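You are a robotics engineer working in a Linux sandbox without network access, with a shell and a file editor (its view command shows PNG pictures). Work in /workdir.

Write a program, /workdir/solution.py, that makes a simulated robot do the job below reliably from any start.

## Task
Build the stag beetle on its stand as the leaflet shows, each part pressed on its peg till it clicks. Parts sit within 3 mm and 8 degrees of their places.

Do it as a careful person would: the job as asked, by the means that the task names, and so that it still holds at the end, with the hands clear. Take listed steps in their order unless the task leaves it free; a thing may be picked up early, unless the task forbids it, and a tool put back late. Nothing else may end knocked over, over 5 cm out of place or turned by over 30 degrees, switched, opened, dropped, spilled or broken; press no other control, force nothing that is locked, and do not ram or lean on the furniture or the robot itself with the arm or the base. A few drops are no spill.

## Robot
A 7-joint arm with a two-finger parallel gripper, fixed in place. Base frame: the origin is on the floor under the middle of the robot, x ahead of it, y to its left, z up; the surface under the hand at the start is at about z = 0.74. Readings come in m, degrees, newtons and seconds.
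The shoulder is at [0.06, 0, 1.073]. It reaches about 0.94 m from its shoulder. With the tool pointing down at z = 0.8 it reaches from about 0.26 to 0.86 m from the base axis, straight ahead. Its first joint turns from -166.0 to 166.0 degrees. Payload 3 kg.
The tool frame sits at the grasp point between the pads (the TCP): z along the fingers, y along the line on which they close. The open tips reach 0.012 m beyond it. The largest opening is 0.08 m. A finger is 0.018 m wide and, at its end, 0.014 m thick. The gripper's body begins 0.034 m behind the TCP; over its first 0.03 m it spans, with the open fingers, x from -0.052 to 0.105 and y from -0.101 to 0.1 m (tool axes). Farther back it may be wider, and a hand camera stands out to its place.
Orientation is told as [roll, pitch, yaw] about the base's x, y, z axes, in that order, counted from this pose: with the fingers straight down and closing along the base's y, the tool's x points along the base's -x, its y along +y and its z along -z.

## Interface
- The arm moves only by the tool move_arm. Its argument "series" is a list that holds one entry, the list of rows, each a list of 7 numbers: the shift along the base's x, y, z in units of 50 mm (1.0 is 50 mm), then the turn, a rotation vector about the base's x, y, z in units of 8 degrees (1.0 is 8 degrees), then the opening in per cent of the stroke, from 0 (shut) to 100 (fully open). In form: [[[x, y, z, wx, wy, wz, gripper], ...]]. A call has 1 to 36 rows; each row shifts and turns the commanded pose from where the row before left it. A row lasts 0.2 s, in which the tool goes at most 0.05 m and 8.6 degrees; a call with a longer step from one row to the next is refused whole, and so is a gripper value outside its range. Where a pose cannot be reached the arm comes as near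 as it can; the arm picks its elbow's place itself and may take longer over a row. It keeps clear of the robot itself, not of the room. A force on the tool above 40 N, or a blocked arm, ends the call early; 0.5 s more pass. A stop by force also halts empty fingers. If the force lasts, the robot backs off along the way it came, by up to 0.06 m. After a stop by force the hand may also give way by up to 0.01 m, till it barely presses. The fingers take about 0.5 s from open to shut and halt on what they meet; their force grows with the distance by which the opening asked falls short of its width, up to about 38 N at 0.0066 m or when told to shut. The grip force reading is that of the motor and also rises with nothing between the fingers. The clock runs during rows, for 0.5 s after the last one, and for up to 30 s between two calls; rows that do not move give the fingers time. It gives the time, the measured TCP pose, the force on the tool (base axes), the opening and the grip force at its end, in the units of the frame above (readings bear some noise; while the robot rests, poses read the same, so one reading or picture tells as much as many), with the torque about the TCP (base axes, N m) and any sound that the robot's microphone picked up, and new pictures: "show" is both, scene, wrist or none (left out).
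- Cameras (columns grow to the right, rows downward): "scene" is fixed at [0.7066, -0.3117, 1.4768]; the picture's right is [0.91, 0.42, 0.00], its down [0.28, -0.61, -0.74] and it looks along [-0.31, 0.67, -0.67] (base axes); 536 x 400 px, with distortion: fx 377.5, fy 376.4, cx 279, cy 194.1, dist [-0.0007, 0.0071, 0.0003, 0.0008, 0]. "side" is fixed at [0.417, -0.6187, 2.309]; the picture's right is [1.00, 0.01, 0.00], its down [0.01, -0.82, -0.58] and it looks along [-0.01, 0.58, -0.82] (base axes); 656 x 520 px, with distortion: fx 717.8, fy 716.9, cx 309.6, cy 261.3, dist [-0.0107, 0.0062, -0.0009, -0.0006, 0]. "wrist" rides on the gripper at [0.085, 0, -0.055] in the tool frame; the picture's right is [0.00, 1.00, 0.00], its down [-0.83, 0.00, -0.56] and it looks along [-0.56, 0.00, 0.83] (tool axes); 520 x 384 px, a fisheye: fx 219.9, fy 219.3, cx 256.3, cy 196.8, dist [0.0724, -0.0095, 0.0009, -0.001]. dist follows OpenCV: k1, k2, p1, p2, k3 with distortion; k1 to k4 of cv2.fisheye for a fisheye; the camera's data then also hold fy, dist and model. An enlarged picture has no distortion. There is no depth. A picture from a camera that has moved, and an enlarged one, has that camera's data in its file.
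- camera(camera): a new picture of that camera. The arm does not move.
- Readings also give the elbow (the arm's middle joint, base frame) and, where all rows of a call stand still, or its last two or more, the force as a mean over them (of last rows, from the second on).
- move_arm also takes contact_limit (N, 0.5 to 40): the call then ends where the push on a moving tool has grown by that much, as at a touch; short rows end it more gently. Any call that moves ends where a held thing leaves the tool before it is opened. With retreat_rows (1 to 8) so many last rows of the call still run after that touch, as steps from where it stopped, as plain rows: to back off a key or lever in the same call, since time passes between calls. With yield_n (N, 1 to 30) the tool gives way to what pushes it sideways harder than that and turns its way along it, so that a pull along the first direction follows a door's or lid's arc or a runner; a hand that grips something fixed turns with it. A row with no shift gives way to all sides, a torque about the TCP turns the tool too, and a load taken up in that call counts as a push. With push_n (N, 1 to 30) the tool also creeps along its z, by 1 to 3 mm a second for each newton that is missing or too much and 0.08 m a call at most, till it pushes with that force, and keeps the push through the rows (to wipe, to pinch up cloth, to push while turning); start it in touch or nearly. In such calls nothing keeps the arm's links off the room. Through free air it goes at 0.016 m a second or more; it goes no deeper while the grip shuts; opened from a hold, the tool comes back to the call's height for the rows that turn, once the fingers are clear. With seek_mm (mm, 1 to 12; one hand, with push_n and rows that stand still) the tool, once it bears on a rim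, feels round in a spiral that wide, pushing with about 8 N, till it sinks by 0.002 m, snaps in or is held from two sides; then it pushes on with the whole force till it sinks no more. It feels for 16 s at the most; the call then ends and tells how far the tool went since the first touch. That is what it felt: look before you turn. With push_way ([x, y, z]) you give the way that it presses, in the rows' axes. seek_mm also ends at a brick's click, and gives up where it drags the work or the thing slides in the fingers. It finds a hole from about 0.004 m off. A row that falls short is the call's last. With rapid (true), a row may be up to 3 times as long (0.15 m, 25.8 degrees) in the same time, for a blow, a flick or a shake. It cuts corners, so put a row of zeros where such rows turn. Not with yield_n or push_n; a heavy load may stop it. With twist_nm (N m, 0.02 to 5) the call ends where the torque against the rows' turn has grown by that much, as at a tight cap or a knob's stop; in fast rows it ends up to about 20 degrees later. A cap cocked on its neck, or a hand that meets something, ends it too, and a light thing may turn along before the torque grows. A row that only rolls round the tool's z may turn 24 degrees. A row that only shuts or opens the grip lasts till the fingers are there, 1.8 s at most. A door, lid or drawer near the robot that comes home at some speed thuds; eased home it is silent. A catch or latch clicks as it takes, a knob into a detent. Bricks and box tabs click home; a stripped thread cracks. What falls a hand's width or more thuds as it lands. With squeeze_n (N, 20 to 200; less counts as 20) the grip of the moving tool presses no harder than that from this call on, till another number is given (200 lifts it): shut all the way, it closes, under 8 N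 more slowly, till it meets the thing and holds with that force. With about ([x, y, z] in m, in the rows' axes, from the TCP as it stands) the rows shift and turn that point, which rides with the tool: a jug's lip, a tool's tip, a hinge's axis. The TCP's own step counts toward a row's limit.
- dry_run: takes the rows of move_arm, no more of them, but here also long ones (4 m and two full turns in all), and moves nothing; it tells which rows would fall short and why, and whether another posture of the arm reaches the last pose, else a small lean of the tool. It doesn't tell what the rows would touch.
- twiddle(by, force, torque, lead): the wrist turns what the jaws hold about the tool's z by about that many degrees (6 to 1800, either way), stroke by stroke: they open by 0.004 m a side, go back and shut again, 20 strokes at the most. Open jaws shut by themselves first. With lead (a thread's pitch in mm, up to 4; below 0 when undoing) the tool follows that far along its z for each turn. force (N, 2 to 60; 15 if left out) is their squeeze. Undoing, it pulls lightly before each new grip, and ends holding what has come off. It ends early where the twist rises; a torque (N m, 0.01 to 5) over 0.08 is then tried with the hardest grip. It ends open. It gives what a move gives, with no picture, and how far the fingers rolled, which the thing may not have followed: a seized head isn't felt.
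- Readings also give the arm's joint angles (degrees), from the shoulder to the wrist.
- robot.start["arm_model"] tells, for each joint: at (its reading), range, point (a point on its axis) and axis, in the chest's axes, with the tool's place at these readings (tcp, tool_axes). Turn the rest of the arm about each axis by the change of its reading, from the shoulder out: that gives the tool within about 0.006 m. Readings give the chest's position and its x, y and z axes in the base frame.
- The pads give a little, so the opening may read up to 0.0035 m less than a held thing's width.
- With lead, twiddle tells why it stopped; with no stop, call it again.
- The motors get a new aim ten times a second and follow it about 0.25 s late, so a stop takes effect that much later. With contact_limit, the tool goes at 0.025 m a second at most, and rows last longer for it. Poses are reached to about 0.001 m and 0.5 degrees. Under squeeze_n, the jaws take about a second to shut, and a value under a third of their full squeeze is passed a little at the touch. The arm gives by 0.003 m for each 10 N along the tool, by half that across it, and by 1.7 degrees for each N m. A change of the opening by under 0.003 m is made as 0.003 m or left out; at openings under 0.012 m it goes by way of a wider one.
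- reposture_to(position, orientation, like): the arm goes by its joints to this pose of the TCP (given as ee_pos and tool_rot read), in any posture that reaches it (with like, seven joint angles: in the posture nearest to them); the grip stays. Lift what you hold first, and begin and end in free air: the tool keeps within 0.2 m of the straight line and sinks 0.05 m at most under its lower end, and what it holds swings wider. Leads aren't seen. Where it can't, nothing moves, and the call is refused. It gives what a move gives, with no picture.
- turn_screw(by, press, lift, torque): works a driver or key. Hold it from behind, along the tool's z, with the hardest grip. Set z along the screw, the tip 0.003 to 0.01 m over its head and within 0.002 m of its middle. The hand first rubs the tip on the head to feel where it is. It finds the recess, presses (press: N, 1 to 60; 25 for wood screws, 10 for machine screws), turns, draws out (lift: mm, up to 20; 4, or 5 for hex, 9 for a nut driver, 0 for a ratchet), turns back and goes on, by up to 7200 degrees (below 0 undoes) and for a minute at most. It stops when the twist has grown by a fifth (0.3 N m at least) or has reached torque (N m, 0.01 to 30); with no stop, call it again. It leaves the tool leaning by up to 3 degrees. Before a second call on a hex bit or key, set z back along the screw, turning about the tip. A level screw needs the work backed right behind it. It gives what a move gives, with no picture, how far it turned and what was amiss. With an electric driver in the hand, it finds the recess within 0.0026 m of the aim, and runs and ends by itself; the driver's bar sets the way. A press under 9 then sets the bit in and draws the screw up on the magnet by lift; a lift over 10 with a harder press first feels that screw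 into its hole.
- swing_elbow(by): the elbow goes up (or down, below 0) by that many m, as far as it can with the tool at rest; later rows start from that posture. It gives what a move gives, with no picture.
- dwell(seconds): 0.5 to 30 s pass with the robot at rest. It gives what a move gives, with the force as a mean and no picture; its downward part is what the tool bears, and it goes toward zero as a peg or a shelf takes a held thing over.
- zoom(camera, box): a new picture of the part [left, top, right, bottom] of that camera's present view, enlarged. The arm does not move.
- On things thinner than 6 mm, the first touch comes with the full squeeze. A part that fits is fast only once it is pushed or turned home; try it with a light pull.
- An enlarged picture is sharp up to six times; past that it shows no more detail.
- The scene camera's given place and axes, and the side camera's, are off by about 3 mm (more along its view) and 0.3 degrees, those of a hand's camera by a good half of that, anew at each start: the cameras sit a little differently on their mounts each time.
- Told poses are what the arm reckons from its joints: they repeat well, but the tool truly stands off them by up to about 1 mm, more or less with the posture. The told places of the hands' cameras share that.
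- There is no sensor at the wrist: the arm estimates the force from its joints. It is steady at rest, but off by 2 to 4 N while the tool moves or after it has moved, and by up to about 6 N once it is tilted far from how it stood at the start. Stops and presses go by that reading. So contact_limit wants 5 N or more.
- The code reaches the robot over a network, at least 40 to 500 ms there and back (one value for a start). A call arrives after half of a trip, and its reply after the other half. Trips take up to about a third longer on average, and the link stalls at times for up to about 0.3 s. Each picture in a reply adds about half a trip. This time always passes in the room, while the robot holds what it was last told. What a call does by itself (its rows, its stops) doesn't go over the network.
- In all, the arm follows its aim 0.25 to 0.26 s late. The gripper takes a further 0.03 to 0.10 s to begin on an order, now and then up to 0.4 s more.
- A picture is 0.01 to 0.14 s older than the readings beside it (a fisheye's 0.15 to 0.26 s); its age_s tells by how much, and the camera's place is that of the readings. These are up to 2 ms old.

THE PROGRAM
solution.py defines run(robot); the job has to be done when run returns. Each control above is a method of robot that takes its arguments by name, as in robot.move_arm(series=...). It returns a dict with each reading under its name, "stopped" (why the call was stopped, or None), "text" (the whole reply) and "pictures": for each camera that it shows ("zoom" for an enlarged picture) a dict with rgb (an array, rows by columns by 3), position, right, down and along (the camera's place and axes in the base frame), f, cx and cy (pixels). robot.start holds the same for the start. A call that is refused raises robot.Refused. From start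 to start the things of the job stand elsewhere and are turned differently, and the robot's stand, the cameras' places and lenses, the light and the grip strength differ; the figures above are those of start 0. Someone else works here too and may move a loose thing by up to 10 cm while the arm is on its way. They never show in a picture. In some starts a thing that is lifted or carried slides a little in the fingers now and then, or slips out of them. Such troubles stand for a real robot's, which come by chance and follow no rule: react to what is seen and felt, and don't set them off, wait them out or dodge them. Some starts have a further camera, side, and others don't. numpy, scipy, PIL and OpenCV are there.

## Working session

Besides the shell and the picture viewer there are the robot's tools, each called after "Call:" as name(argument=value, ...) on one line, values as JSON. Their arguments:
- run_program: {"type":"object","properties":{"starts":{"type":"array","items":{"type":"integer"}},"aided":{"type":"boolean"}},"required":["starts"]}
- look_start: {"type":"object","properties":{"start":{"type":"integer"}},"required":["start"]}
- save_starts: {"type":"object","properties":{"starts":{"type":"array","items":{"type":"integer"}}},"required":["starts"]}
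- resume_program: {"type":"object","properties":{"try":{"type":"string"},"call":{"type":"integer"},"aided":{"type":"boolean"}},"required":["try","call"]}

Start 0 reads:
t: 0.0
ee_pos: [0.1023, 0.4884, 1.0846]
tool_rot: [0.0, 0.0, 0.0]
wrist_force: [0.0, 0.0, 0.0]
torque: [0.0, 0.0, 0.0]
grip_width: 0.08
grasp_force: 0.0
joint angles: [70.7, -10.7, 13.7, 128.3, 2.8, 62.1, 82.9]
elbow: [0.048, 0.0249, 1.398]
chest position: [-0.0, -0.0001, 1.0732]
chest axes: [[1.0, 0.0, 0.0], [0.0, 1.0, 0.0], [0.0, 0.0, 1.0]]
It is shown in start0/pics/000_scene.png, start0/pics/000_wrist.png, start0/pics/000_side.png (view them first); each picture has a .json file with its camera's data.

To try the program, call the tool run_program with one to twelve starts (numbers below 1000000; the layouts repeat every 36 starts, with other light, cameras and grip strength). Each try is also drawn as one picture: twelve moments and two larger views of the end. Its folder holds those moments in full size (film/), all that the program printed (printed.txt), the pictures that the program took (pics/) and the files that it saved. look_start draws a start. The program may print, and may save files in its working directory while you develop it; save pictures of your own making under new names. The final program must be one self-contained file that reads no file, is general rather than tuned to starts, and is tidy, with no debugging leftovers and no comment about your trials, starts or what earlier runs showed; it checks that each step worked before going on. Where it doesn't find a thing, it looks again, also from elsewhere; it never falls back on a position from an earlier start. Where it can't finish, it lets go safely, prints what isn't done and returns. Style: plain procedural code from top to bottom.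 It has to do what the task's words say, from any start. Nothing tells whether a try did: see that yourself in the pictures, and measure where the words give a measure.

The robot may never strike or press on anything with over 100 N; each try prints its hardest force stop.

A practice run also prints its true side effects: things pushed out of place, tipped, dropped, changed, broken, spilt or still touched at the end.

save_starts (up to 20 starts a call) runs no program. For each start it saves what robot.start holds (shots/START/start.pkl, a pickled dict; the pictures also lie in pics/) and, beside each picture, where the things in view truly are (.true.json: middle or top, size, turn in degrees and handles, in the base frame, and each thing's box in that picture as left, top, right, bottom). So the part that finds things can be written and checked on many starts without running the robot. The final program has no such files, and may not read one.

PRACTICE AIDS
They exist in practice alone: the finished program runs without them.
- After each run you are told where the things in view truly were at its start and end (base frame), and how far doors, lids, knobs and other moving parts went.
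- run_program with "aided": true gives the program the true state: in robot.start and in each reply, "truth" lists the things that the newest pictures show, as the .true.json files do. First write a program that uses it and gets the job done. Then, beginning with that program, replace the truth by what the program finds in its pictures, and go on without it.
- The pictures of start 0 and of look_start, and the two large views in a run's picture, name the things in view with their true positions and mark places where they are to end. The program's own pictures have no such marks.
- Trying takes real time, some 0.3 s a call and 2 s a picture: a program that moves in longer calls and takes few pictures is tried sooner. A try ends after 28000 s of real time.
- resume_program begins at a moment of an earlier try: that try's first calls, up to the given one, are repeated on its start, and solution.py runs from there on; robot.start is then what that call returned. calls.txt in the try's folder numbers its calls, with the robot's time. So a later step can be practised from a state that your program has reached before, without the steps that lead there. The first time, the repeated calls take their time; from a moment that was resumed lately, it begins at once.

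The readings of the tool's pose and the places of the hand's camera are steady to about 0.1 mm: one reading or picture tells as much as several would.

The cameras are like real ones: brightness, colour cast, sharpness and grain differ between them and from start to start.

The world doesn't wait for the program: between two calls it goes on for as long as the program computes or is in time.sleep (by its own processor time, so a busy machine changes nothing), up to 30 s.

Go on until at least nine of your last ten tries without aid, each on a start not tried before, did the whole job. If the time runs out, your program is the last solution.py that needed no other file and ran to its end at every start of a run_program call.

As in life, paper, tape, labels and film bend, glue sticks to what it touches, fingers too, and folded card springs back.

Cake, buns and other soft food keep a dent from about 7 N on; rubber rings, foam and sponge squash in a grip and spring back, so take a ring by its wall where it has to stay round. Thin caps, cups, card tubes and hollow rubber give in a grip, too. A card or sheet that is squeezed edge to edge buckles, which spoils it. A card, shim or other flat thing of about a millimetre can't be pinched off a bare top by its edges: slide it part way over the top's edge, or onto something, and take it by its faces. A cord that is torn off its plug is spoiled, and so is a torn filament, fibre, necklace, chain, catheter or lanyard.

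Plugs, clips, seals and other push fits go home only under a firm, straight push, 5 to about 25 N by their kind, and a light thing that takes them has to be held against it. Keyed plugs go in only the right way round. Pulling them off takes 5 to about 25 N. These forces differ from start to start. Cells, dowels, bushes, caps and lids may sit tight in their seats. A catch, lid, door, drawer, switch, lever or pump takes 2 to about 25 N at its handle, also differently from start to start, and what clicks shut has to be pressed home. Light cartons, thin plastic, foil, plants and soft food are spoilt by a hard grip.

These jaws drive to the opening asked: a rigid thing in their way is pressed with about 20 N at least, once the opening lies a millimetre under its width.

```bash
cd /workdir; ls -laR . | head -50; cat start0/pics/*.json; nproc; python3 -c "import cv2,scipy,numpy;print(cv2.__version__,scipy.__version__,numpy.__version__)"
```

```text
.:
total 16
drwxr-xr-x  4 agent agent 4096 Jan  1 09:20 .
drwxr-xr-x 22 root  root  4096 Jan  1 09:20 ..
drwxr-xr-x  2 agent agent 4096 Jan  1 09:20 pics
drwxr-xr-x  3 agent agent 4096 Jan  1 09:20 start0

./pics:
total 8
drwxr-xr-x 2 agent agent 4096 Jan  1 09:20 .
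drwxr-xr-x 4 agent agent 4096 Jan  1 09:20 ..

./start0:
total 12
drwxr-xr-x 3 agent agent 4096 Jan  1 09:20 .
drwxr-xr-x 4 agent agent 4096 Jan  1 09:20 ..
drwxr-xr-x 2 agent agent 4096 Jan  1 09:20 pics

./start0/pics:
total 1256
drwxr-xr-x 2 agent agent   4096 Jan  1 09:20 .
drwxr-xr-x 3 agent agent   4096 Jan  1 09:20 ..
-rw-r--r-- 1 agent agent    275 Jan  1  1970 000_scene.json
-rw-r--r-- 1 agent agent 386120 Jan  1  1970 000_scene.png
-rw-r--r-- 1 agent agent    276 Jan  1  1970 000_side.json
-rw-r--r-- 1 agent agent 561061 Jan  1  1970 000_side.png
-rw-r--r-- 1 agent agent    272 Jan  1  1970 000_wrist.json
-rw-r--r-- 1 agent agent 312840 Jan  1  1970 000_wrist.png
{"position": [0.7066, -0.3117, 1.4768], "right": [0.909, 0.4167, 0.0], "down": [0.2797, -0.6102, -0.7412], "along": [-0.3089, 0.6738, -0.6713], "f": 377.5, "cx": 279.0, "cy": 194.1, "fy": 376.4, "dist": [-0.0007, 0.0071, 0.0003, 0.0008, 0], "model": "radial", "age_s": 0.058}{"position": [0.417, -0.6187, 2.309], "right": [0.9999, 0.0143, 0.0], "down": [0.0117, -0.8167, -0.5769], "along": [-0.0083, 0.5769, -0.8168], "f": 717.8, "cx": 309.6, "cy": 261.3, "fy": 716.9, "dist": [-0.0107, 0.0062, -0.0009, -0.0006, 0], "model": "radial", "age_s": 0.092}{"position": [0.0176, 0.4887, 1.1398], "right": [-0.0007, 1.0, -0.0009], "down": [0.8265, 0.001, 0.5629], "along": [0.5629, -0.0003, -0.8265], "f": 219.9, "cx": 256.3, "cy": 196.8, "fy": 219.3, "dist": [0.0724, -0.0095, 0.0009, -0.001], "model": "fisheye", "age_s": 0.171}2
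4.12.0 1.16.1 2.3.5
```

View /workdir/start0/pics/000_scene.png

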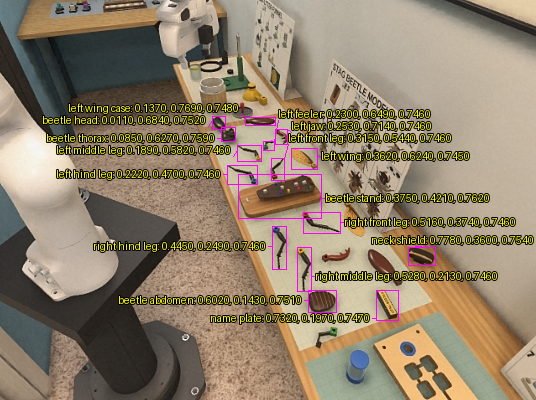

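View /workdir/start0/pics/000_wrist.png

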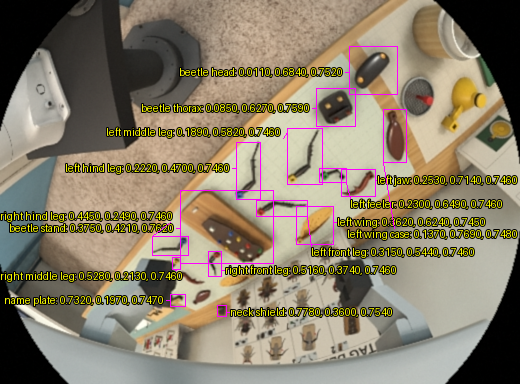

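View /workdir/start0/pics/000_side.png

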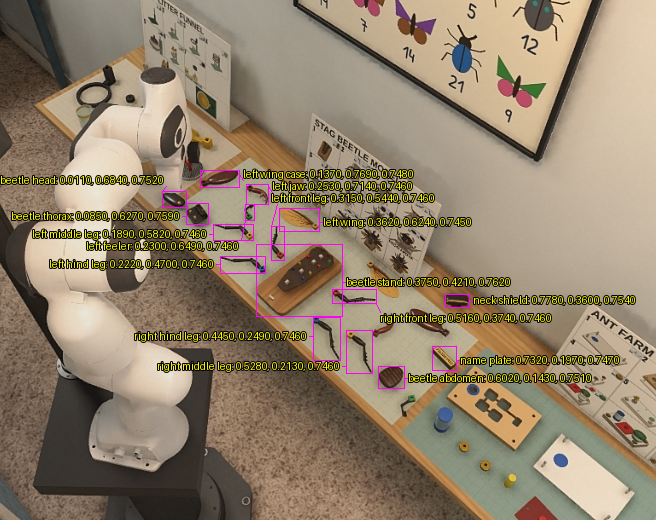

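Call:
save_starts(starts=[0,1,2,3,4,5,6,7,8,9,10,11,12,13,14,15,16,17])

```text
shots/0: start.pkl, pics/000_scene.true.json, pics/000_wrist.true.json, pics/000_side.true.json
shots/1: start.pkl, pics/000_scene.true.json, pics/000_wrist.true.json, pics/000_side.true.json
shots/2: start.pkl, pics/000_scene.true.json, pics/000_wrist.true.json, pics/000_side.true.json
shots/3: start.pkl, pics/000_scene.true.json, pics/000_wrist.true.json, pics/000_side.true.json
shots/4: start.pkl, pics/000_scene.true.json, pics/000_wrist.true.json, pics/000_side.true.json
shots/5: start.pkl, pics/000_scene.true.json, pics/000_wrist.true.json, pics/000_side.true.json
shots/6: start.pkl, pics/000_scene.true.json, pics/000_wrist.true.json, pics/000_side.true.json
shots/7: start.pkl, pics/000_scene.true.json, pics/000_wrist.true.json, pics/000_side.true.json
shots/8: start.pkl, pics/000_scene.true.json, pics/000_wrist.true.json, pics/000_side.true.json
shots/9: start.pkl, pics/000_scene.true.json, pics/000_wrist.true.json, pics/000_side.true.json
shots/10: start.pkl, pics/000_scene.true.json, pics/000_wrist.true.json, pics/000_side.true.json
shots/11: start.pkl, pics/000_scene.true.json, pics/000_wrist.true.json, pics/000_side.true.json
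shots/12: start.pkl, pics/000_scene.true.json, pics/000_wrist.true.json, pics/000_side.true.json
shots/13: start.pkl, pics/000_scene.true.json, pics/000_wrist.true.json, pics/000_side.true.json
shots/14: start.pkl, pics/000_scene.true.json, pics/000_wrist.true.json, pics/000_side.true.json
shots/15: start.pkl, pics/000_scene.true.json, pics/000_wrist.true.json, pics/000_side.true.json
shots/16: start.pkl, pics/000_scene.true.json, pics/000_wrist.true.json, pics/000_side.true.json
shots/17: start.pkl, pics/000_scene.true.json, pics/000_wrist.true.json, pics/000_side.true.json
```

Call:
look_start(start=1)

```text
t: 0.0
ee_pos: [0.4644, -0.0195, 1.0287]
tool_rot: [0.0, 0.0, 0.0]
wrist_force: [0.0, 0.0, 0.0]
torque: [0.0, 0.0, 0.0]
grip_width: 0.08
grasp_force: 0.1
joint angles: [-0.8, -21.9, -1.9, 148.3, -0.9, 53.6, -2.1]
elbow: [0.0181, -0.0019, 1.397]
chest position: [-0.0001, -0.0, 1.073]
chest axes: [[1.0, 0.0, 0.0], [0.0, 1.0, 0.0], [0.0, 0.0, 1.0]]
pictures: runs/002_start1/pics/000_scene.png, runs/002_start1/pics/000_wrist.png, runs/002_start1/pics/000_side.png
```

```bash
cd /workdir; ls -R shots/0; python3 - <<'E'
import pickle,json
d=pickle.load(open('shots/0/start.pkl','rb'))
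for k,v in d.items():
    if k=='pictures':
        for c,p in v.items(): print(c,{a:(b.shape if a=='rgb' else b) for a,b in p.items()})
    else: print(k,v)
for c in ['scene','wrist','side']:
    t=json.load(open(f'shots/0/pics/000_{c}.true.json'))
    print(c)
    for x in (t if isinstance(t,list) else t.items()): print(x)
E
```

```text
shots/0:
pics
start.pkl

shots/0/pics:
000_scene.json
000_scene.png
000_scene.true.json
000_side.json
000_side.png
000_side.true.json
000_wrist.json
000_wrist.png
000_wrist.true.json
stopped None
text t: 0.0
ee_pos: [0.1023, 0.4884, 1.0846]
tool_rot: [0.0, 0.0, 0.0]
wrist_force: [0.0, 0.0, 0.0]
torque: [0.0, 0.0, 0.0]
grip_width: 0.08
grasp_force: 0.0
joint angles: [70.7, -10.7, 13.7, 128.3, 2.8, 62.1, 82.9]
elbow: [0.048, 0.0249, 1.398]
chest position: [-0.0, -0.0001, 1.0732]
chest axes: [[1.0, 0.0, 0.0], [0.0, 1.0, 0.0], [0.0, 0.0, 1.0]]
t 0.0
ee_pos [0.1023, 0.4884, 1.0846]
tool_rot [0.0, 0.0, 0.0]
wrist_force [0.0, 0.0, 0.0]
torque [0.0, 0.0, 0.0]
grip_width 0.08
grasp_force 0.0
joint angles [70.7, -10.7, 13.7, 128.3, 2.8, 62.1, 82.9]
elbow [0.048, 0.0249, 1.398]
chest position [-0.0, -0.0001, 1.0732]
chest axes [[1.0, 0.0, 0.0], [0.0, 1.0, 0.0], [0.0, 0.0, 1.0]]
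scene {'position': array([ 0.7066, -0.3117,  1.4768]), 'right': array([0.909 , 0.4167, 0.    ]), 'down': array([ 0.2797, -0.6102, -0.7412]), 'along': array([-0.3089,  0.6738, -0.6713]), 'f': 377.5, 'cx': 279.0, 'cy': 194.1, 'fy': 376.4, 'dist': array([-0.0007,  0.0071,  0.0003,  0.0008,  0.    ]), 'model': 'radial', 'age_s': 0.058, 'rgb': (400, 536, 3)}
wrist {'position': array([0.0176, 0.4887, 1.1398]), 'right': array([-7.e-04,  1.e+00, -9.e-04]), 'down': array([0.8265, 0.001 , 0.5629]), 'along': array([ 5.629e-01, -3.000e-04, -8.265e-01]), 'f': 219.9, 'cx': 256.3, 'cy': 196.8, 'fy': 219.3, 'dist': array([ 0.0724, -0.0095,  0.0009, -0.001 ]), 'model': 'fisheye', 'age_s': 0.171, 'rgb': (384, 520, 3)}
side {'position': array([ 0.417 , -0.6187,  2.309 ]), 'right': array([0.9999, 0.0143, 0.    ]), 'down': array([ 0.0117, -0.8167, -0.5769]), 'along': array([-0.0083,  0.5769, -0.8168]), 'f': 717.8, 'cx': 309.6, 'cy': 261.3, 'fy': 716.9, 'dist': array([-0.0107,  0.0062, -0.0009, -0.0006,  0.    ]), 'model': 'radial', 'age_s': 0.092, 'rgb': (520, 656, 3)}
arm_model {'at': [70.73, -10.7, 13.67, 128.29, 2.85, 62.14, 82.86], 'range': [[-164.0, 164.0], [-99.0, 99.0], [-164.0, 164.0], [6.0, 174.0], [-164.0, 164.0], [-33.0, 179.0], [-209.0, 119.0]], 'point': [[0.06, 0.0, 0.0], [0.06, 0.0, 0.0], [0.0406, -0.0554, 0.3105], [0.0482, 0.0254, 0.3254], [0.0912, 0.401, 0.2188], [0.0912, 0.401, 0.2188], [0.1022, 0.4883, 0.1118]], 'axis': [[0.0, 0.0, 1.0], [-0.944, 0.33, 0.0], [-0.0613, -0.1753, 0.9826], [-0.9939, 0.1014, -0.0439], [0.1101, 0.8773, -0.4672], [-0.9922, 0.1246, 0.0], [0.0, 0.0001, -1.0]], 'slides': [False, False, False, False, False, False, False], 'tcp': [0.1022, 0.4883, 0.0118], 'tool_axes': [[-1.0, 0.0003, 0.0], [0.0003, 1.0, 0.0001], [0.0, 0.0001, -1.0]]}
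scene
('time_s', 0.0)
('things', [{'name': 'beetle stand', 'centre': [0.375, 0.421, 0.762], 'size': [0.11, 0.225, 0.045], 'yaw': -46.0, 'tilt': 0, 'foot_top_z': [0.74, 0.785], 'box': [238, 174, 321, 218]}, {'name': 'beetle abdomen', 'centre': [0.602, 0.143, 0.751], 'size': [0.048, 0.059, 0.022], 'yaw': 125.0, 'tilt': 0, 'foot_top_z': [0.74, 0.762], 'box': [308, 290, 336, 312]}, {'name': 'beetle thorax', 'centre': [0.085, 0.627, 0.759], 'size': [0.056, 0.048, 0.039], 'yaw': -55.0, 'tilt': 0, 'foot_top_z': [0.74, 0.779], 'box': [221, 127, 235, 141]}, {'name': 'neck shield', 'centre': [0.778, 0.36, 0.754], 'size': [0.061, 0.031, 0.027], 'yaw': -4.0, 'tilt': 0, 'foot_top_z': [0.74, 0.767], 'box': [408, 247, 435, 265]}, {'name': 'beetle head', 'centre': [0.011, 0.684, 0.752], 'size': [0.078, 0.036, 0.024], 'yaw': 142.0, 'tilt': 0, 'foot_top_z': [0.74, 0.764], 'box': [212, 116, 225, 129]}, {'name': 'name plate', 'centre': [0.732, 0.197, 0.747], 'size': [0.064, 0.018, 0.015], 'yaw': 129.0, 'tilt': 0, 'foot_top_z': [0.74, 0.755], 'box': [376, 290, 398, 320]}, {'name': 'left front leg', 'centre': [0.315, 0.544, 0.746], 'size': [0.08, 0.079, 0.012], 'yaw': -37.0, 'tilt': 0, 'foot_top_z': [0.74, 0.752], 'box': [271, 158, 284, 180]}, {'name': 'left middle leg', 'centre': [0.189, 0.582, 0.746], 'size': [0.104, 0.06, 0.012], 'yaw': -51.0, 'tilt': 0, 'foot_top_z': [0.74, 0.752], 'box': [237, 145, 261, 161]}, {'name': 'left hind leg', 'centre': [0.222, 0.47, 0.746], 'size': [0.076, 0.108, 0.012], 'yaw': -75.0, 'tilt': 0, 'foot_top_z': [0.74, 0.752], 'box': [227, 165, 257, 184]}, {'name': 'left jaw', 'centre': [0.253, 0.714, 0.746], 'size': [0.03, 0.081, 0.012], 'yaw': -138.0, 'tilt': 0, 'foot_top_z': [0.74, 0.752], 'box': [275, 129, 287, 144]}, {'name': 'left feeler', 'centre': [0.23, 0.649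, 0.746], 'size': [0.039, 0.046, 0.011], 'yaw': -45.0, 'tilt': 0, 'foot_top_z': [0.74, 0.751], 'box': [263, 141, 274, 150]}, {'name': 'left wing', 'centre': [0.362, 0.624, 0.745], 'size': [0.125, 0.049, 0.011], 'yaw': -44.0, 'tilt': 0, 'foot_top_z': [0.74, 0.751], 'box': [291, 148, 317, 169]}, {'name': 'left wing case', 'centre': [0.137, 0.769, 0.748], 'size': [0.112, 0.041, 0.016], 'yaw': -148.0, 'tilt': 0, 'foot_top_z': [0.74, 0.756], 'box': [245, 117, 275, 125]}, {'name': 'right front leg', 'centre': [0.516, 0.374, 0.746], 'size': [0.08, 0.079, 0.012], 'yaw': -54.0, 'tilt': 0, 'foot_top_z': [0.74, 0.752], 'box': [303, 212, 340, 233]}, {'name': 'right middle leg', 'centre': [0.528, 0.213, 0.746], 'size': [0.104, 0.06, 0.012], 'yaw': -36.0, 'tilt': 0, 'foot_top_z': [0.74, 0.752], 'box': [297, 247, 311, 291]}, {'name': 'right hind leg', 'centre': [0.445, 0.249, 0.746], 'size': [0.076, 0.108, 0.012], 'yaw': -6.0, 'tilt': 0, 'foot_top_z': [0.74, 0.752], 'box': [272, 226, 286, 269]}])
wrist
('time_s', 0.0)
('things', [{'name': 'beetle stand', 'centre': [0.375, 0.421, 0.762], 'size': [0.11, 0.225, 0.045], 'yaw': -46.0, 'tilt': 0, 'foot_top_z': [0.74, 0.785], 'box': [180, 190, 273, 263]}, {'name': 'beetle abdomen', 'centre': [0.602, 0.143, 0.751], 'size': [0.048, 0.059, 0.022], 'yaw': 125.0, 'tilt': 0, 'foot_top_z': [0.74, 0.762]}, {'name': 'beetle thorax', 'centre': [0.085, 0.627, 0.759], 'size': [0.056, 0.048, 0.039], 'yaw': -55.0, 'tilt': 0, 'foot_top_z': [0.74, 0.779], 'box': [316, 88, 355, 126]}, {'name': 'neck shield', 'centre': [0.778, 0.36, 0.754], 'size': [0.061, 0.031, 0.027], 'yaw': -4.0, 'tilt': 0, 'foot_top_z': [0.74, 0.767], 'box': [217, 305, 226, 316]}, {'name': 'beetle head', 'centre': [0.011, 0.684, 0.752], 'size': [0.078, 0.036, 0.024], 'yaw': 142.0, 'tilt':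 0, 'foot_top_z': [0.74, 0.764], 'box': [349, 46, 397, 94]}, {'name': 'name plate', 'centre': [0.732, 0.197, 0.747], 'size': [0.064, 0.018, 0.015], 'yaw': 129.0, 'tilt': 0, 'foot_top_z': [0.74, 0.755], 'box': [170, 294, 185, 306]}, {'name': 'left front leg', 'centre': [0.315, 0.544, 0.746], 'size': [0.08, 0.079, 0.012], 'yaw': -37.0, 'tilt': 0, 'foot_top_z': [0.74, 0.752], 'box': [256, 200, 307, 216]}, {'name': 'left middle leg', 'centre': [0.189, 0.582, 0.746], 'size': [0.104, 0.06, 0.012], 'yaw': -51.0, 'tilt': 0, 'foot_top_z': [0.74, 0.752], 'box': [287, 128, 322, 184]}, {'name': 'left hind leg', 'centre': [0.222, 0.47, 0.746], 'size': [0.076, 0.108, 0.012], 'yaw': -75.0, 'tilt': 0, 'foot_top_z': [0.74, 0.752], 'box': [236, 142, 260, 199]}, {'name': 'left jaw', 'centre': [0.253, 0.714, 0.746], 'size': [0.03, 0.081, 0.012], 'yaw': -138.0, 'tilt': 0, 'foot_top_z': [0.74, 0.752], 'box': [341, 169, 375, 196]}, {'name': 'left feeler', 'centre': [0.23, 0.649, 0.746], 'size': [0.039, 0.046, 0.011], 'yaw': -45.0, 'tilt': 0, 'foot_top_z': [0.74, 0.751], 'box': [319, 168, 346, 182]}, {'name': 'left wing', 'centre': [0.362, 0.624, 0.745], 'size': [0.125, 0.049, 0.011], 'yaw': -44.0, 'tilt': 0, 'foot_top_z': [0.74, 0.751], 'box': [296, 206, 333, 244]}, {'name': 'left wing case', 'centre': [0.137, 0.769, 0.748], 'size': [0.112, 0.041, 0.016], 'yaw': -148.0, 'tilt': 0, 'foot_top_z': [0.74, 0.756], 'box': [383, 109, 406, 162]}, {'name': 'right front leg', 'centre': [0.516, 0.374, 0.746], 'size': [0.08, 0.079, 0.012], 'yaw': -54.0, 'tilt': 0, 'foot_top_z': [0.74, 0.752], 'box': [208, 251, 221, 276]}, {'name': 'right middle leg', 'centre': [0.528, 0.213, 0.746], 'size': [0.104, 0.06, 0.012], 'yaw': -36.0, 'tilt': 0, 'foot_top_z': [0.74, 0.752], 'box': [172, 257, 180, 269]}, {'name': 'right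 hind leg', 'centre': [0.445, 0.249, 0.746], 'size': [0.076, 0.108, 0.012], 'yaw': -6.0, 'tilt': 0, 'foot_top_z': [0.74, 0.752], 'box': [152, 236, 188, 255]}])
side
('time_s', 0.0)
('things', [{'name': 'beetle stand', 'centre': [0.375, 0.421, 0.762], 'size': [0.11, 0.225, 0.045], 'yaw': -46.0, 'tilt': 0, 'foot_top_z': [0.74, 0.785], 'box': [256, 244, 342, 316]}, {'name': 'beetle abdomen', 'centre': [0.602, 0.143, 0.751], 'size': [0.048, 0.059, 0.022], 'yaw': 125.0, 'tilt': 0, 'foot_top_z': [0.74, 0.762], 'box': [378, 366, 404, 388]}, {'name': 'beetle thorax', 'centre': [0.085, 0.627, 0.759], 'size': [0.056, 0.048, 0.039], 'yaw': -55.0, 'tilt': 0, 'foot_top_z': [0.74, 0.779], 'box': [186, 203, 208, 224]}, {'name': 'neck shield', 'centre': [0.778, 0.36, 0.754], 'size': [0.061, 0.031, 0.027], 'yaw': -4.0, 'tilt': 0, 'foot_top_z': [0.74, 0.767], 'box': [445, 294, 469, 307]}, {'name': 'beetle head', 'centre': [0.011, 0.684, 0.752], 'size': [0.078, 0.036, 0.024], 'yaw': 142.0, 'tilt': 0, 'foot_top_z': [0.74, 0.764], 'box': [162, 191, 186, 207]}, {'name': 'name plate', 'centre': [0.732, 0.197, 0.747], 'size': [0.064, 0.018, 0.015], 'yaw': 129.0, 'tilt': 0, 'foot_top_z': [0.74, 0.755], 'box': [432, 346, 456, 370]}, {'name': 'left front leg', 'centre': [0.315, 0.544, 0.746], 'size': [0.08, 0.079, 0.012], 'yaw': -37.0, 'tilt': 0, 'foot_top_z': [0.74, 0.752], 'box': [271, 226, 284, 260]}, {'name': 'left middle leg', 'centre': [0.189, 0.582, 0.746], 'size': [0.104, 0.06, 0.012], 'yaw': -51.0, 'tilt': 0, 'foot_top_z': [0.74, 0.752], 'box': [213, 224, 253, 240]}, {'name': 'left hind leg', 'centre': [0.222, 0.47, 0.746], 'size': [0.076, 0.108, 0.012], 'yaw': -75.0, 'tilt': 0, 'foot_top_z': [0.74, 0.752], 'box': [220, 256, 265, 273]}, {'name': 'left jaw', 'centre': [0.253, 0.714, 0.746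], 'size': [0.03, 0.081, 0.012], 'yaw': -138.0, 'tilt': 0, 'foot_top_z': [0.74, 0.752], 'box': [246, 184, 268, 204]}, {'name': 'left feeler', 'centre': [0.23, 0.649, 0.746], 'size': [0.039, 0.046, 0.011], 'yaw': -45.0, 'tilt': 0, 'foot_top_z': [0.74, 0.751], 'box': [245, 204, 254, 220]}, {'name': 'left wing', 'centre': [0.362, 0.624, 0.745], 'size': [0.125, 0.049, 0.011], 'yaw': -44.0, 'tilt': 0, 'foot_top_z': [0.74, 0.751], 'box': [279, 208, 319, 231]}, {'name': 'left wing case', 'centre': [0.137, 0.769, 0.748], 'size': [0.112, 0.041, 0.016], 'yaw': -148.0, 'tilt': 0, 'foot_top_z': [0.74, 0.756], 'box': [200, 170, 239, 187]}, {'name': 'right front leg', 'centre': [0.516, 0.374, 0.746], 'size': [0.08, 0.079, 0.012], 'yaw': -54.0, 'tilt': 0, 'foot_top_z': [0.74, 0.752], 'box': [332, 289, 376, 303]}, {'name': 'right middle leg', 'centre': [0.528, 0.213, 0.746], 'size': [0.104, 0.06, 0.012], 'yaw': -36.0, 'tilt': 0, 'foot_top_z': [0.74, 0.752], 'box': [346, 330, 372, 373]}, {'name': 'right hind leg', 'centre': [0.445, 0.249, 0.746], 'size': [0.076, 0.108, 0.012], 'yaw': -6.0, 'tilt': 0, 'foot_top_z': [0.74, 0.752], 'box': [313, 317, 340, 360]}])
```

View /workdir/runs/002_start1/pics/000_scene.png

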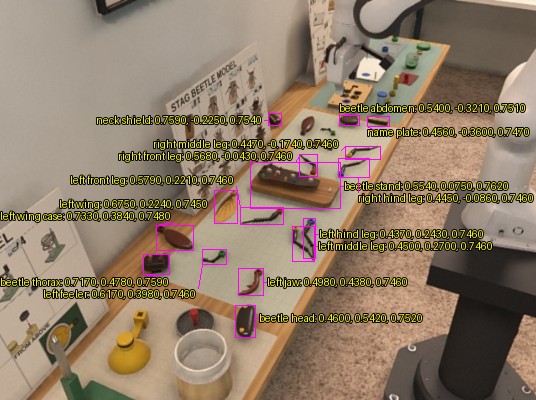

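View /workdir/runs/002_start1/pics/000_wrist.png

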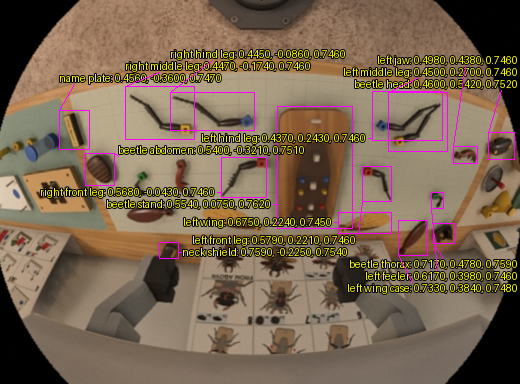

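Call:
save_starts(starts=[18,19,20,21,22,23,24,25,26,27,28,29,30,31,32,33,34,35])

```text
shots/18: start.pkl, pics/000_scene.true.json, pics/000_wrist.true.json, pics/000_side.true.json
shots/19: start.pkl, pics/000_scene.true.json, pics/000_wrist.true.json, pics/000_side.true.json
shots/20: start.pkl, pics/000_scene.true.json, pics/000_wrist.true.json, pics/000_side.true.json
shots/21: start.pkl, pics/000_scene.true.json, pics/000_wrist.true.json, pics/000_side.true.json
shots/22: start.pkl, pics/000_scene.true.json, pics/000_wrist.true.json, pics/000_side.true.json
shots/23: start.pkl, pics/000_scene.true.json, pics/000_wrist.true.json, pics/000_side.true.json
shots/24: start.pkl, pics/000_scene.true.json, pics/000_wrist.true.json, pics/000_side.true.json
shots/25: start.pkl, pics/000_scene.true.json, pics/000_wrist.true.json, pics/000_side.true.json
shots/26: start.pkl, pics/000_scene.true.json, pics/000_wrist.true.json, pics/000_side.true.json
shots/27: start.pkl, pics/000_scene.true.json, pics/000_wrist.true.json, pics/000_side.true.json
shots/28: start.pkl, pics/000_scene.true.json, pics/000_wrist.true.json, pics/000_side.true.json
shots/29: start.pkl, pics/000_scene.true.json, pics/000_wrist.true.json, pics/000_side.true.json
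shots/30: start.pkl, pics/000_scene.true.json, pics/000_wrist.true.json, pics/000_side.true.json
shots/31: start.pkl, pics/000_scene.true.json, pics/000_wrist.true.json, pics/000_side.true.json
shots/32: start.pkl, pics/000_scene.true.json, pics/000_wrist.true.json, pics/000_side.true.json
shots/33: start.pkl, pics/000_scene.true.json, pics/000_wrist.true.json, pics/000_side.true.json
shots/34: start.pkl, pics/000_scene.true.json, pics/000_wrist.true.json, pics/000_side.true.json
shots/35: start.pkl, pics/000_scene.true.json, pics/000_wrist.true.json, pics/000_side.true.json
```

```bash
cd /workdir; python3 - <<'E'
import pickle,json,numpy as np,glob,os
for s in range(18):
    d=pickle.load(open(f'shots/{s}/start.pkl','rb'))
    T={}
    for f in glob.glob(f'shots/{s}/pics/*.true.json'):
        for t in json.load(open(f))['things']: T[t['name']]=t
    st=T['beetle stand']
    print(s,d['ee_pos'],d['tool_rot'],list(d['pictures']),len(T),st['centre'],st['yaw'],st['foot_top_z'], d['pictures']['scene']['position'],d['pictures']['scene']['rgb'].shape,d['pictures']['wrist']['rgb'].shape,d['pictures']['wrist']['f'],d['pictures']['wrist']['model'], d['chest position'])
    if s<4:
        a=np.radians(st['yaw']);R=np.array([[np.cos(a),np.sin(a)],[-np.sin(a),np.cos(a)]])
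        for n,t in T.items(): print('    ',n,(R@(np.array(t['centre'][:2])-st['centre'][:2])).round(3),(t['yaw']-st['yaw']+180)%360-180,t['size'],t['tilt'])
E
```

```text
0 [0.1023, 0.4884, 1.0846] [0.0, 0.0, 0.0] ['scene', 'wrist', 'side'] 16 [0.375, 0.421, 0.762] -46.0 [0.74, 0.785] [ 0.7066 -0.3117  1.4768] (400, 536, 3) (384, 520, 3) 219.9 fisheye [-0.0, -0.0001, 1.0732]
     beetle stand [0. 0.] 0.0 [0.11, 0.225, 0.045] 0
     beetle abdomen [ 0.358 -0.03 ] 171.0 [0.048, 0.059, 0.022] 0
     beetle thorax [-0.35  -0.066] -9.0 [0.056, 0.048, 0.039] 0
     neck shield [0.324 0.248] 42.0 [0.061, 0.031, 0.027] 0
     beetle head [-0.442 -0.079] -172.0 [0.078, 0.036, 0.024] 0
     name plate [0.409 0.101] 175.0 [0.064, 0.018, 0.015] 0
     left front leg [-0.13   0.042] 9.0 [0.08, 0.079, 0.012] 0
     left middle leg [-0.245 -0.022] -5.0 [0.104, 0.06, 0.012] 0
     left hind leg [-0.142 -0.076] -29.0 [0.076, 0.108, 0.012] 0
     left jaw [-0.296  0.116] -92.0 [0.03, 0.081, 0.012] 0
     left feeler [-0.265  0.054] 1.0 [0.039, 0.046, 0.011] 0
     left wing [-0.155  0.132] 2.0 [0.125, 0.049, 0.011] 0
     left wing case [-0.416  0.071] -102.0 [0.112, 0.041, 0.016] 0
     right front leg [0.132 0.069] -8.0 [0.08, 0.079, 0.012] 0
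     right middle leg [ 0.256 -0.034] 10.0 [0.104, 0.06, 0.012] 0
     right hind leg [ 0.172 -0.069] 40.0 [0.076, 0.108, 0.012] 0
1 [0.4644, -0.0195, 1.0287] [0.0, 0.0, 0.0] ['scene', 'wrist', 'side'] 16 [0.554, 0.075, 0.762] -87.0 [0.74, 0.785] [0.0948 1.1747 1.6117] (400, 536, 3) (384, 520, 3) 219.9 fisheye [-0.0001, -0.0, 1.073]
     beetle stand [0. 0.] 0.0 [0.11, 0.225, 0.045] 0
     beetle abdomen [ 0.395 -0.035] -158.0 [0.048, 0.059, 0.022] 0
     beetle thorax [-0.394  0.184] 121.0 [0.056, 0.048, 0.039] 0
     neck shield [0.31  0.189] -126.0 [0.061, 0.031, 0.027] 0
     beetle head [-0.471 -0.069] 18.0 [0.078, 0.036, 0.024] 0
     name plate [ 0.429 -0.121] 89.0 [0.064, 0.018, 0.015] 0
     left front leg [-0.144  0.033] 1.0 [0.08, 0.079, 0.012] 0
     left middle leg [-0.2   -0.094] 14.0 [0.104, 0.06, 0.012] 0
     left hind leg [-0.174 -0.108] -34.0 [0.076, 0.108, 0.012] 0
     left jaw [-0.365 -0.037] 78.0 [0.03, 0.081, 0.012] 0
     left feeler [-0.319  0.08 ] 5.0 [0.039, 0.046, 0.011] 0
     left wing [-0.142  0.129] -5.0 [0.125, 0.049, 0.011] 0
     left wing case [-0.299  0.195] 80.0 [0.112, 0.041, 0.016] 0
     right front leg [0.119 0.008] -3.0 [0.08, 0.079, 0.012] 0
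     right middle leg [ 0.243 -0.12 ] -9.0 [0.104, 0.06, 0.012] 0
     right hind leg [ 0.155 -0.117] 33.0 [0.076, 0.108, 0.012] 0
2 [0.2479, 0.4605, 0.9871] [0.0, 0.0, 0.0] ['scene', 'wrist', 'side'] 16 [0.375, 0.403, 0.762] -47.0 [0.74, 0.785] [ 0.7654 -0.3208  1.4549] (400, 536, 3) (384, 520, 3) 219.9 fisheye [-0.0, -0.0001, 1.0731]
     beetle stand [0. 0.] 0.0 [0.11, 0.225, 0.045] 0
     beetle abdomen [0.309 0.241] 79.0 [0.048, 0.059, 0.022] 0
     beetle thorax [-0.4   -0.086] -75.0 [0.056, 0.048, 0.039] 0
     neck shield [0.261 0.037] 56.0 [0.061, 0.031, 0.027] 0
     beetle head [-0.398  0.057] -131.0 [0.078, 0.036, 0.024] 0
     name plate [0.381 0.095] 169.0 [0.064, 0.018, 0.015] 0
     left front leg [-0.14   0.064] 18.0 [0.08, 0.079, 0.012] 0
     left middle leg [-0.267 -0.068] 7.0 [0.104, 0.06, 0.012] 0
     left hind leg [-0.133 -0.07 ] -28.0 [0.076, 0.108, 0.012] 0
     left jaw [-0.236  0.059] -9.0 [0.03, 0.081, 0.012] 0
     left feeler [-0.313  0.075] 12.0 [0.039, 0.046, 0.011] 0
     left wing [-0.134  0.159] 0.0 [0.125, 0.049, 0.011] 0
     left wing case [-0.365  0.187] 123.0 [0.112, 0.041, 0.016] 0
     right front leg [0.158 0.106] 3.0 [0.08, 0.079, 0.012] 0
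     right middle leg [ 0.283 -0.076] -90.0 [0.104, 0.06, 0.012] 0
     right hind leg [ 0.15  -0.049] 38.0 [0.076, 0.108, 0.012] 0
3 [-0.0048, 0.4756, 1.079] [0.0, 0.0, 0.0] ['scene', 'wrist', 'side'] 16 [0.33, 0.394, 0.762] -45.0 [0.74, 0.785] [ 0.6461 -0.3719  1.515 ] (400, 536, 3) (384, 520, 3) 219.9 fisheye [-0.0, 0.0003, 1.0729]
     beetle stand [0. 0.] 0.0 [0.11, 0.225, 0.045] 0
     beetle abdomen [ 0.402 -0.011] -174.0 [0.048, 0.059, 0.022] 0
     beetle thorax [-0.436  0.159] 73.0 [0.056, 0.048, 0.039] 0
     neck shield [0.414 0.15 ] -20.0 [0.061, 0.031, 0.027] 0
     beetle head [-0.387 -0.012] -148.0 [0.078, 0.036, 0.024] 0
     name plate [ 0.453 -0.105] 164.0 [0.064, 0.018, 0.015] 0
     left front leg [-0.117  0.046] 8.0 [0.08, 0.079, 0.012] 0
     left middle leg [-0.226 -0.095] -2.0 [0.104, 0.06, 0.012] 0
     left hind leg [-0.117 -0.078] -179.0 [0.076, 0.108, 0.012] 0
     left jaw [-0.198  0.115] 7.0 [0.03, 0.081, 0.012] 0
     left feeler [-0.211 -0.019] -18.0 [0.039, 0.046, 0.011] 0
     left wing [-0.099  0.17 ] -1.0 [0.125, 0.049, 0.011] 0
     left wing case [-0.322  0.165] -107.0 [0.112, 0.041, 0.016] 0
     right front leg [0.141 0.07 ] -9.0 [0.08, 0.079, 0.012] 0
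     right middle leg [ 0.247 -0.049] 12.0 [0.104, 0.06, 0.012] 0
     right hind leg [ 0.171 -0.071] 36.0 [0.076, 0.108, 0.012] 0
4 [0.1774, 0.3955, 1.0312] [0.0, 0.0, 0.2] ['scene', 'wrist', 'side'] 16 [0.384, 0.334, 0.762] -49.0 [0.74, 0.785] [ 0.4854 -0.8246  1.5929] (400, 536, 3) (384, 520, 3) 219.9 fisheye [0.0001, 0.0001, 1.0731]
5 [0.2616, 0.3543, 0.9876] [0.0, 0.0, 0.0] ['scene', 'wrist', 'side'] 16 [0.437, 0.414, 0.762] -43.0 [0.74, 0.785] [ 0.6201 -0.252   1.6179] (400, 536, 3) (384, 520, 3) 219.9 fisheye [-0.0, 0.0001, 1.0729]
6 [0.0725, 0.4315, 1.0133] [0.0, 0.0, 0.2] ['scene', 'wrist', 'side'] 16 [0.486, 0.297, 0.762] -50.0 [0.74, 0.785] [ 0.4821 -0.2876  1.7231] (400, 536, 3) (384, 520, 3) 219.9 fisheye [-0.0001, -0.0001, 1.073]
7 [0.4025, 0.083, 1.0921] [0.0, -0.1, 0.0] ['scene', 'wrist', 'side'] 16 [0.507, 0.122, 0.762] -91.0 [0.74, 0.785] [0.2646 0.7453 1.5699] (400, 536, 3) (384, 520, 3) 219.9 fisheye [-0.0002, 0.0001, 1.0729]
8 [0.3923, 0.119, 1.065] [0.0, 0.1, 0.0] ['scene', 'wrist', 'side'] 16 [0.523, 0.175, 0.762] -90.0 [0.74, 0.785] [-0.0851  0.8184  1.4076] (400, 536, 3) (384, 520, 3) 219.9 fisheye [0.0002, 0.0001, 1.073]
9 [0.4541, -0.1708, 1.0502] [-0.1, 0.0, 0.2] ['scene', 'wrist', 'side'] 16 [0.586, 0.167, 0.762] -95.0 [0.74, 0.785] [-0.1068  0.979   1.8008] (400, 536, 3) (384, 520, 3) 219.9 fisheye [-0.0, -0.0001, 1.073]
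10 [0.402, 0.272, 1.0895] [0.0, 0.0, -0.1] ['scene', 'wrist', 'side'] 16 [0.386, 0.41, 0.762] -51.0 [0.74, 0.785] [-0.4188  0.5706  1.5176] (400, 536, 3) (384, 520, 3) 219.9 fisheye [0.0002, -0.0001, 1.073]
11 [-0.0747, 0.4796, 1.0595] [0.1, 0.0, -0.1] ['scene', 'wrist', 'side'] 16 [0.401, 0.433, 0.762] -49.0 [0.74, 0.785] [ 0.5362 -0.4321  1.3849] (400, 536, 3) (384, 520, 3) 219.9 fisheye [-0.0001, 0.0, 1.0731]
12 [0.2709, 0.4826, 1.005] [0.0, -0.1, 0.1] ['scene', 'wrist', 'side'] 16 [0.453, 0.066, 0.762] -85.0 [0.74, 0.785] [ 0.2525 -0.7024  1.4609] (400, 536, 3) (384, 520, 3) 219.9 fisheye [-0.0001, 0.0002, 1.0729]
13 [0.4099, 0.2774, 0.9932] [0.0, 0.0, 0.0] ['scene', 'wrist', 'side'] 16 [0.517, 0.169, 0.762] -84.0 [0.74, 0.785] [ 0.2161 -0.5607  1.5018] (400, 536, 3) (384, 520, 3) 219.9 fisheye [0.0, -0.0001, 1.0731]
14 [0.3873, 0.2412, 0.9979] [0.0, 0.0, 0.0] ['scene', 'wrist', 'side'] 16 [0.316, 0.416, 0.762] -43.0 [0.74, 0.785] [-0.4442  0.6266  1.4475] (400, 536, 3) (384, 520, 3) 219.9 fisheye [-0.0, 0.0, 1.0731]
15 [-0.0944, 0.476, 1.0893] [0.1, 0.0, 0.0] ['scene', 'wrist', 'side'] 16 [0.385, 0.471, 0.762] -48.0 [0.74, 0.785] [ 0.4324 -0.1535  1.6761] (400, 536, 3) (384, 520, 3) 219.9 fisheye [-0.0, -0.0002, 1.0728]
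16 [-0.0046, 0.4002, 1.0275] [0.0, 0.0, 0.0] ['scene', 'wrist', 'side'] 16 [0.388, 0.51, 0.762] -49.0 [0.74, 0.785] [-0.2856  0.6812  1.6132] (400, 536, 3) (384, 520, 3) 219.9 fisheye [-0.0, -0.0, 1.0731]
17 [0.0556, 0.5291, 1.0219] [0.1, 0.1, 0.0] ['scene', 'wrist', 'side'] 16 [0.377, 0.414, 0.762] -50.0 [0.74, 0.785] [ 0.5995 -0.1768  1.6556] (400, 536, 3) (384, 520, 3) 219.9 fisheye [0.0001, -0.0001, 1.0727]
```

```bash
cd /workdir; mkdir -p v; python3 - <<'E'
import pickle,json,numpy as np,glob,os,cv2
ims=[]
for s in range(36):
    d=pickle.load(open(f'shots/{s}/start.pkl','rb'))
    T={}
    for f in glob.glob(f'shots/{s}/pics/*.true.json'):
        for t in json.load(open(f))['things']: T[t['name']]=t
    st=T['beetle stand']
    r=[np.hypot(t['centre'][0]-0.06,t['centre'][1]) for t in T.values()]
    print(s,list(d['pictures']),len(T),st['centre'],st['yaw'],round(min(r),2),round(max(r),2), set(t['tilt'] for t in T.values()), d['chest position'][2])
    ims.append(d['pictures']['scene']['rgb'][:,:,::-1])
for k in range(3):
    cv2.imwrite(f'v/m{k}.png',np.vstack([np.hstack(ims[k*12+i*3:k*12+i*3+3]) for i in range(4)]))
E
```

```text
0 ['scene', 'wrist', 'side'] 16 [0.375, 0.421, 0.762] -46.0 0.46 0.8 {0} 1.0732
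1 ['scene', 'wrist', 'side'] 16 [0.554, 0.075, 0.762] -87.0 0.39 0.81 {0} 1.073
2 ['scene', 'wrist', 'side'] 16 [0.375, 0.403, 0.762] -47.0 0.46 0.82 {0} 1.0731
3 ['scene', 'wrist', 'side'] 16 [0.33, 0.394, 0.762] -45.0 0.41 0.82 {0} 1.0729
4 ['scene', 'wrist', 'side'] 16 [0.384, 0.334, 0.762] -49.0 0.41 0.76 {0} 1.0731
5 ['scene', 'wrist', 'side'] 16 [0.437, 0.414, 0.762] -43.0 0.47 0.81 {0} 1.0729
6 ['scene', 'wrist', 'side'] 16 [0.486, 0.297, 0.762] -50.0 0.45 0.85 {0} 1.073
7 ['scene', 'wrist', 'side'] 16 [0.507, 0.122, 0.762] -91.0 0.33 0.78 {0} 1.0729
8 ['scene', 'wrist', 'side'] 16 [0.523, 0.175, 0.762] -90.0 0.35 0.79 {0} 1.073
9 ['scene', 'wrist', 'side'] 16 [0.586, 0.167, 0.762] -95.0 0.43 0.88 {0} 1.073
10 ['scene', 'wrist', 'side'] 16 [0.386, 0.41, 0.762] -51.0 0.46 0.86 {0} 1.073
11 ['scene', 'wrist', 'side'] 16 [0.401, 0.433, 0.762] -49.0 0.47 0.84 {0} 1.0731
12 ['scene', 'wrist', 'side'] 16 [0.453, 0.066, 0.762] -85.0 0.34 0.69 {0} 1.0729
13 ['scene', 'wrist', 'side'] 16 [0.517, 0.169, 0.762] -84.0 0.38 0.8 {0} 1.0731
14 ['scene', 'wrist', 'side'] 16 [0.316, 0.416, 0.762] -43.0 0.34 0.72 {0} 1.0731
15 ['scene', 'wrist', 'side'] 16 [0.385, 0.471, 0.762] -48.0 0.45 0.84 {0} 1.0728
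16 ['scene', 'wrist', 'side'] 16 [0.388, 0.51, 0.762] -49.0 0.45 0.8 {0} 1.0731
17 ['scene', 'wrist', 'side'] 16 [0.377, 0.414, 0.762] -50.0 0.46 0.82 {0} 1.0727
18 ['scene', 'wrist', 'side'] 16 [0.256, 0.442, 0.762] -46.0 0.35 0.85 {0} 1.073
19 ['scene', 'wrist', 'side'] 16 [0.3, 0.503, 0.762] -45.0 0.45 0.85 {0} 1.073
20 ['scene', 'wrist', 'side'] 16 [0.47, 0.124, 0.762] -88.0 0.37 0.82 {0} 1.0731
21 ['scene', 'wrist', 'side'] 16 [0.433, 0.412, 0.762] -47.0 0.47 0.82 {0} 1.0729
22 ['scene', 'wrist', 'side'] 16 [0.299, 0.416, 0.762] -50.0 0.4 0.82 {0} 1.073
23 ['scene', 'wrist', 'side'] 16 [0.275, 0.444, 0.762] -41.0 0.4 0.85 {0} 1.073
24 ['scene', 'wrist', 'side'] 16 [0.469, 0.439, 0.762] -53.0 0.4 0.87 {0} 1.0731
25 ['scene', 'wrist', 'side'] 16 [0.551, 0.251, 0.762] -43.0 0.44 0.8 {0} 1.073
26 ['scene', 'wrist', 'side'] 16 [0.459, 0.121, 0.762] -93.0 0.34 0.78 {0} 1.0729
27 ['scene', 'wrist', 'side'] 16 [0.494, -0.245, 0.762] -138.0 0.4 0.86 {0} 1.073
28 ['scene', 'wrist', 'side'] 16 [0.315, 0.431, 0.762] -41.0 0.39 0.82 {0} 1.0728
29 ['scene', 'wrist', 'side'] 16 [0.402, 0.44, 0.762] -49.0 0.46 0.83 {0} 1.073
30 ['scene', 'wrist', 'side'] 16 [0.381, 0.42, 0.762] -42.0 0.46 0.77 {0} 1.0729
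31 ['scene', 'wrist', 'side'] 16 [0.614, 0.124, 0.762] -91.0 0.49 0.89 {0} 1.0729
32 ['scene', 'wrist', 'side'] 16 [0.649, 0.14, 0.762] -88.0 0.49 0.87 {0} 1.073
33 ['scene', 'wrist', 'side'] 16 [0.29, 0.338, 0.762] -40.0 0.36 0.73 {0} 1.0731
34 ['scene', 'wrist', 'side'] 16 [0.497, 0.248, 0.762] -49.0 0.39 0.83 {0} 1.0731
35 ['scene', 'wrist', 'side'] 16 [0.623, 0.108, 0.762] -89.0 0.48 0.88 {0} 1.0732
```

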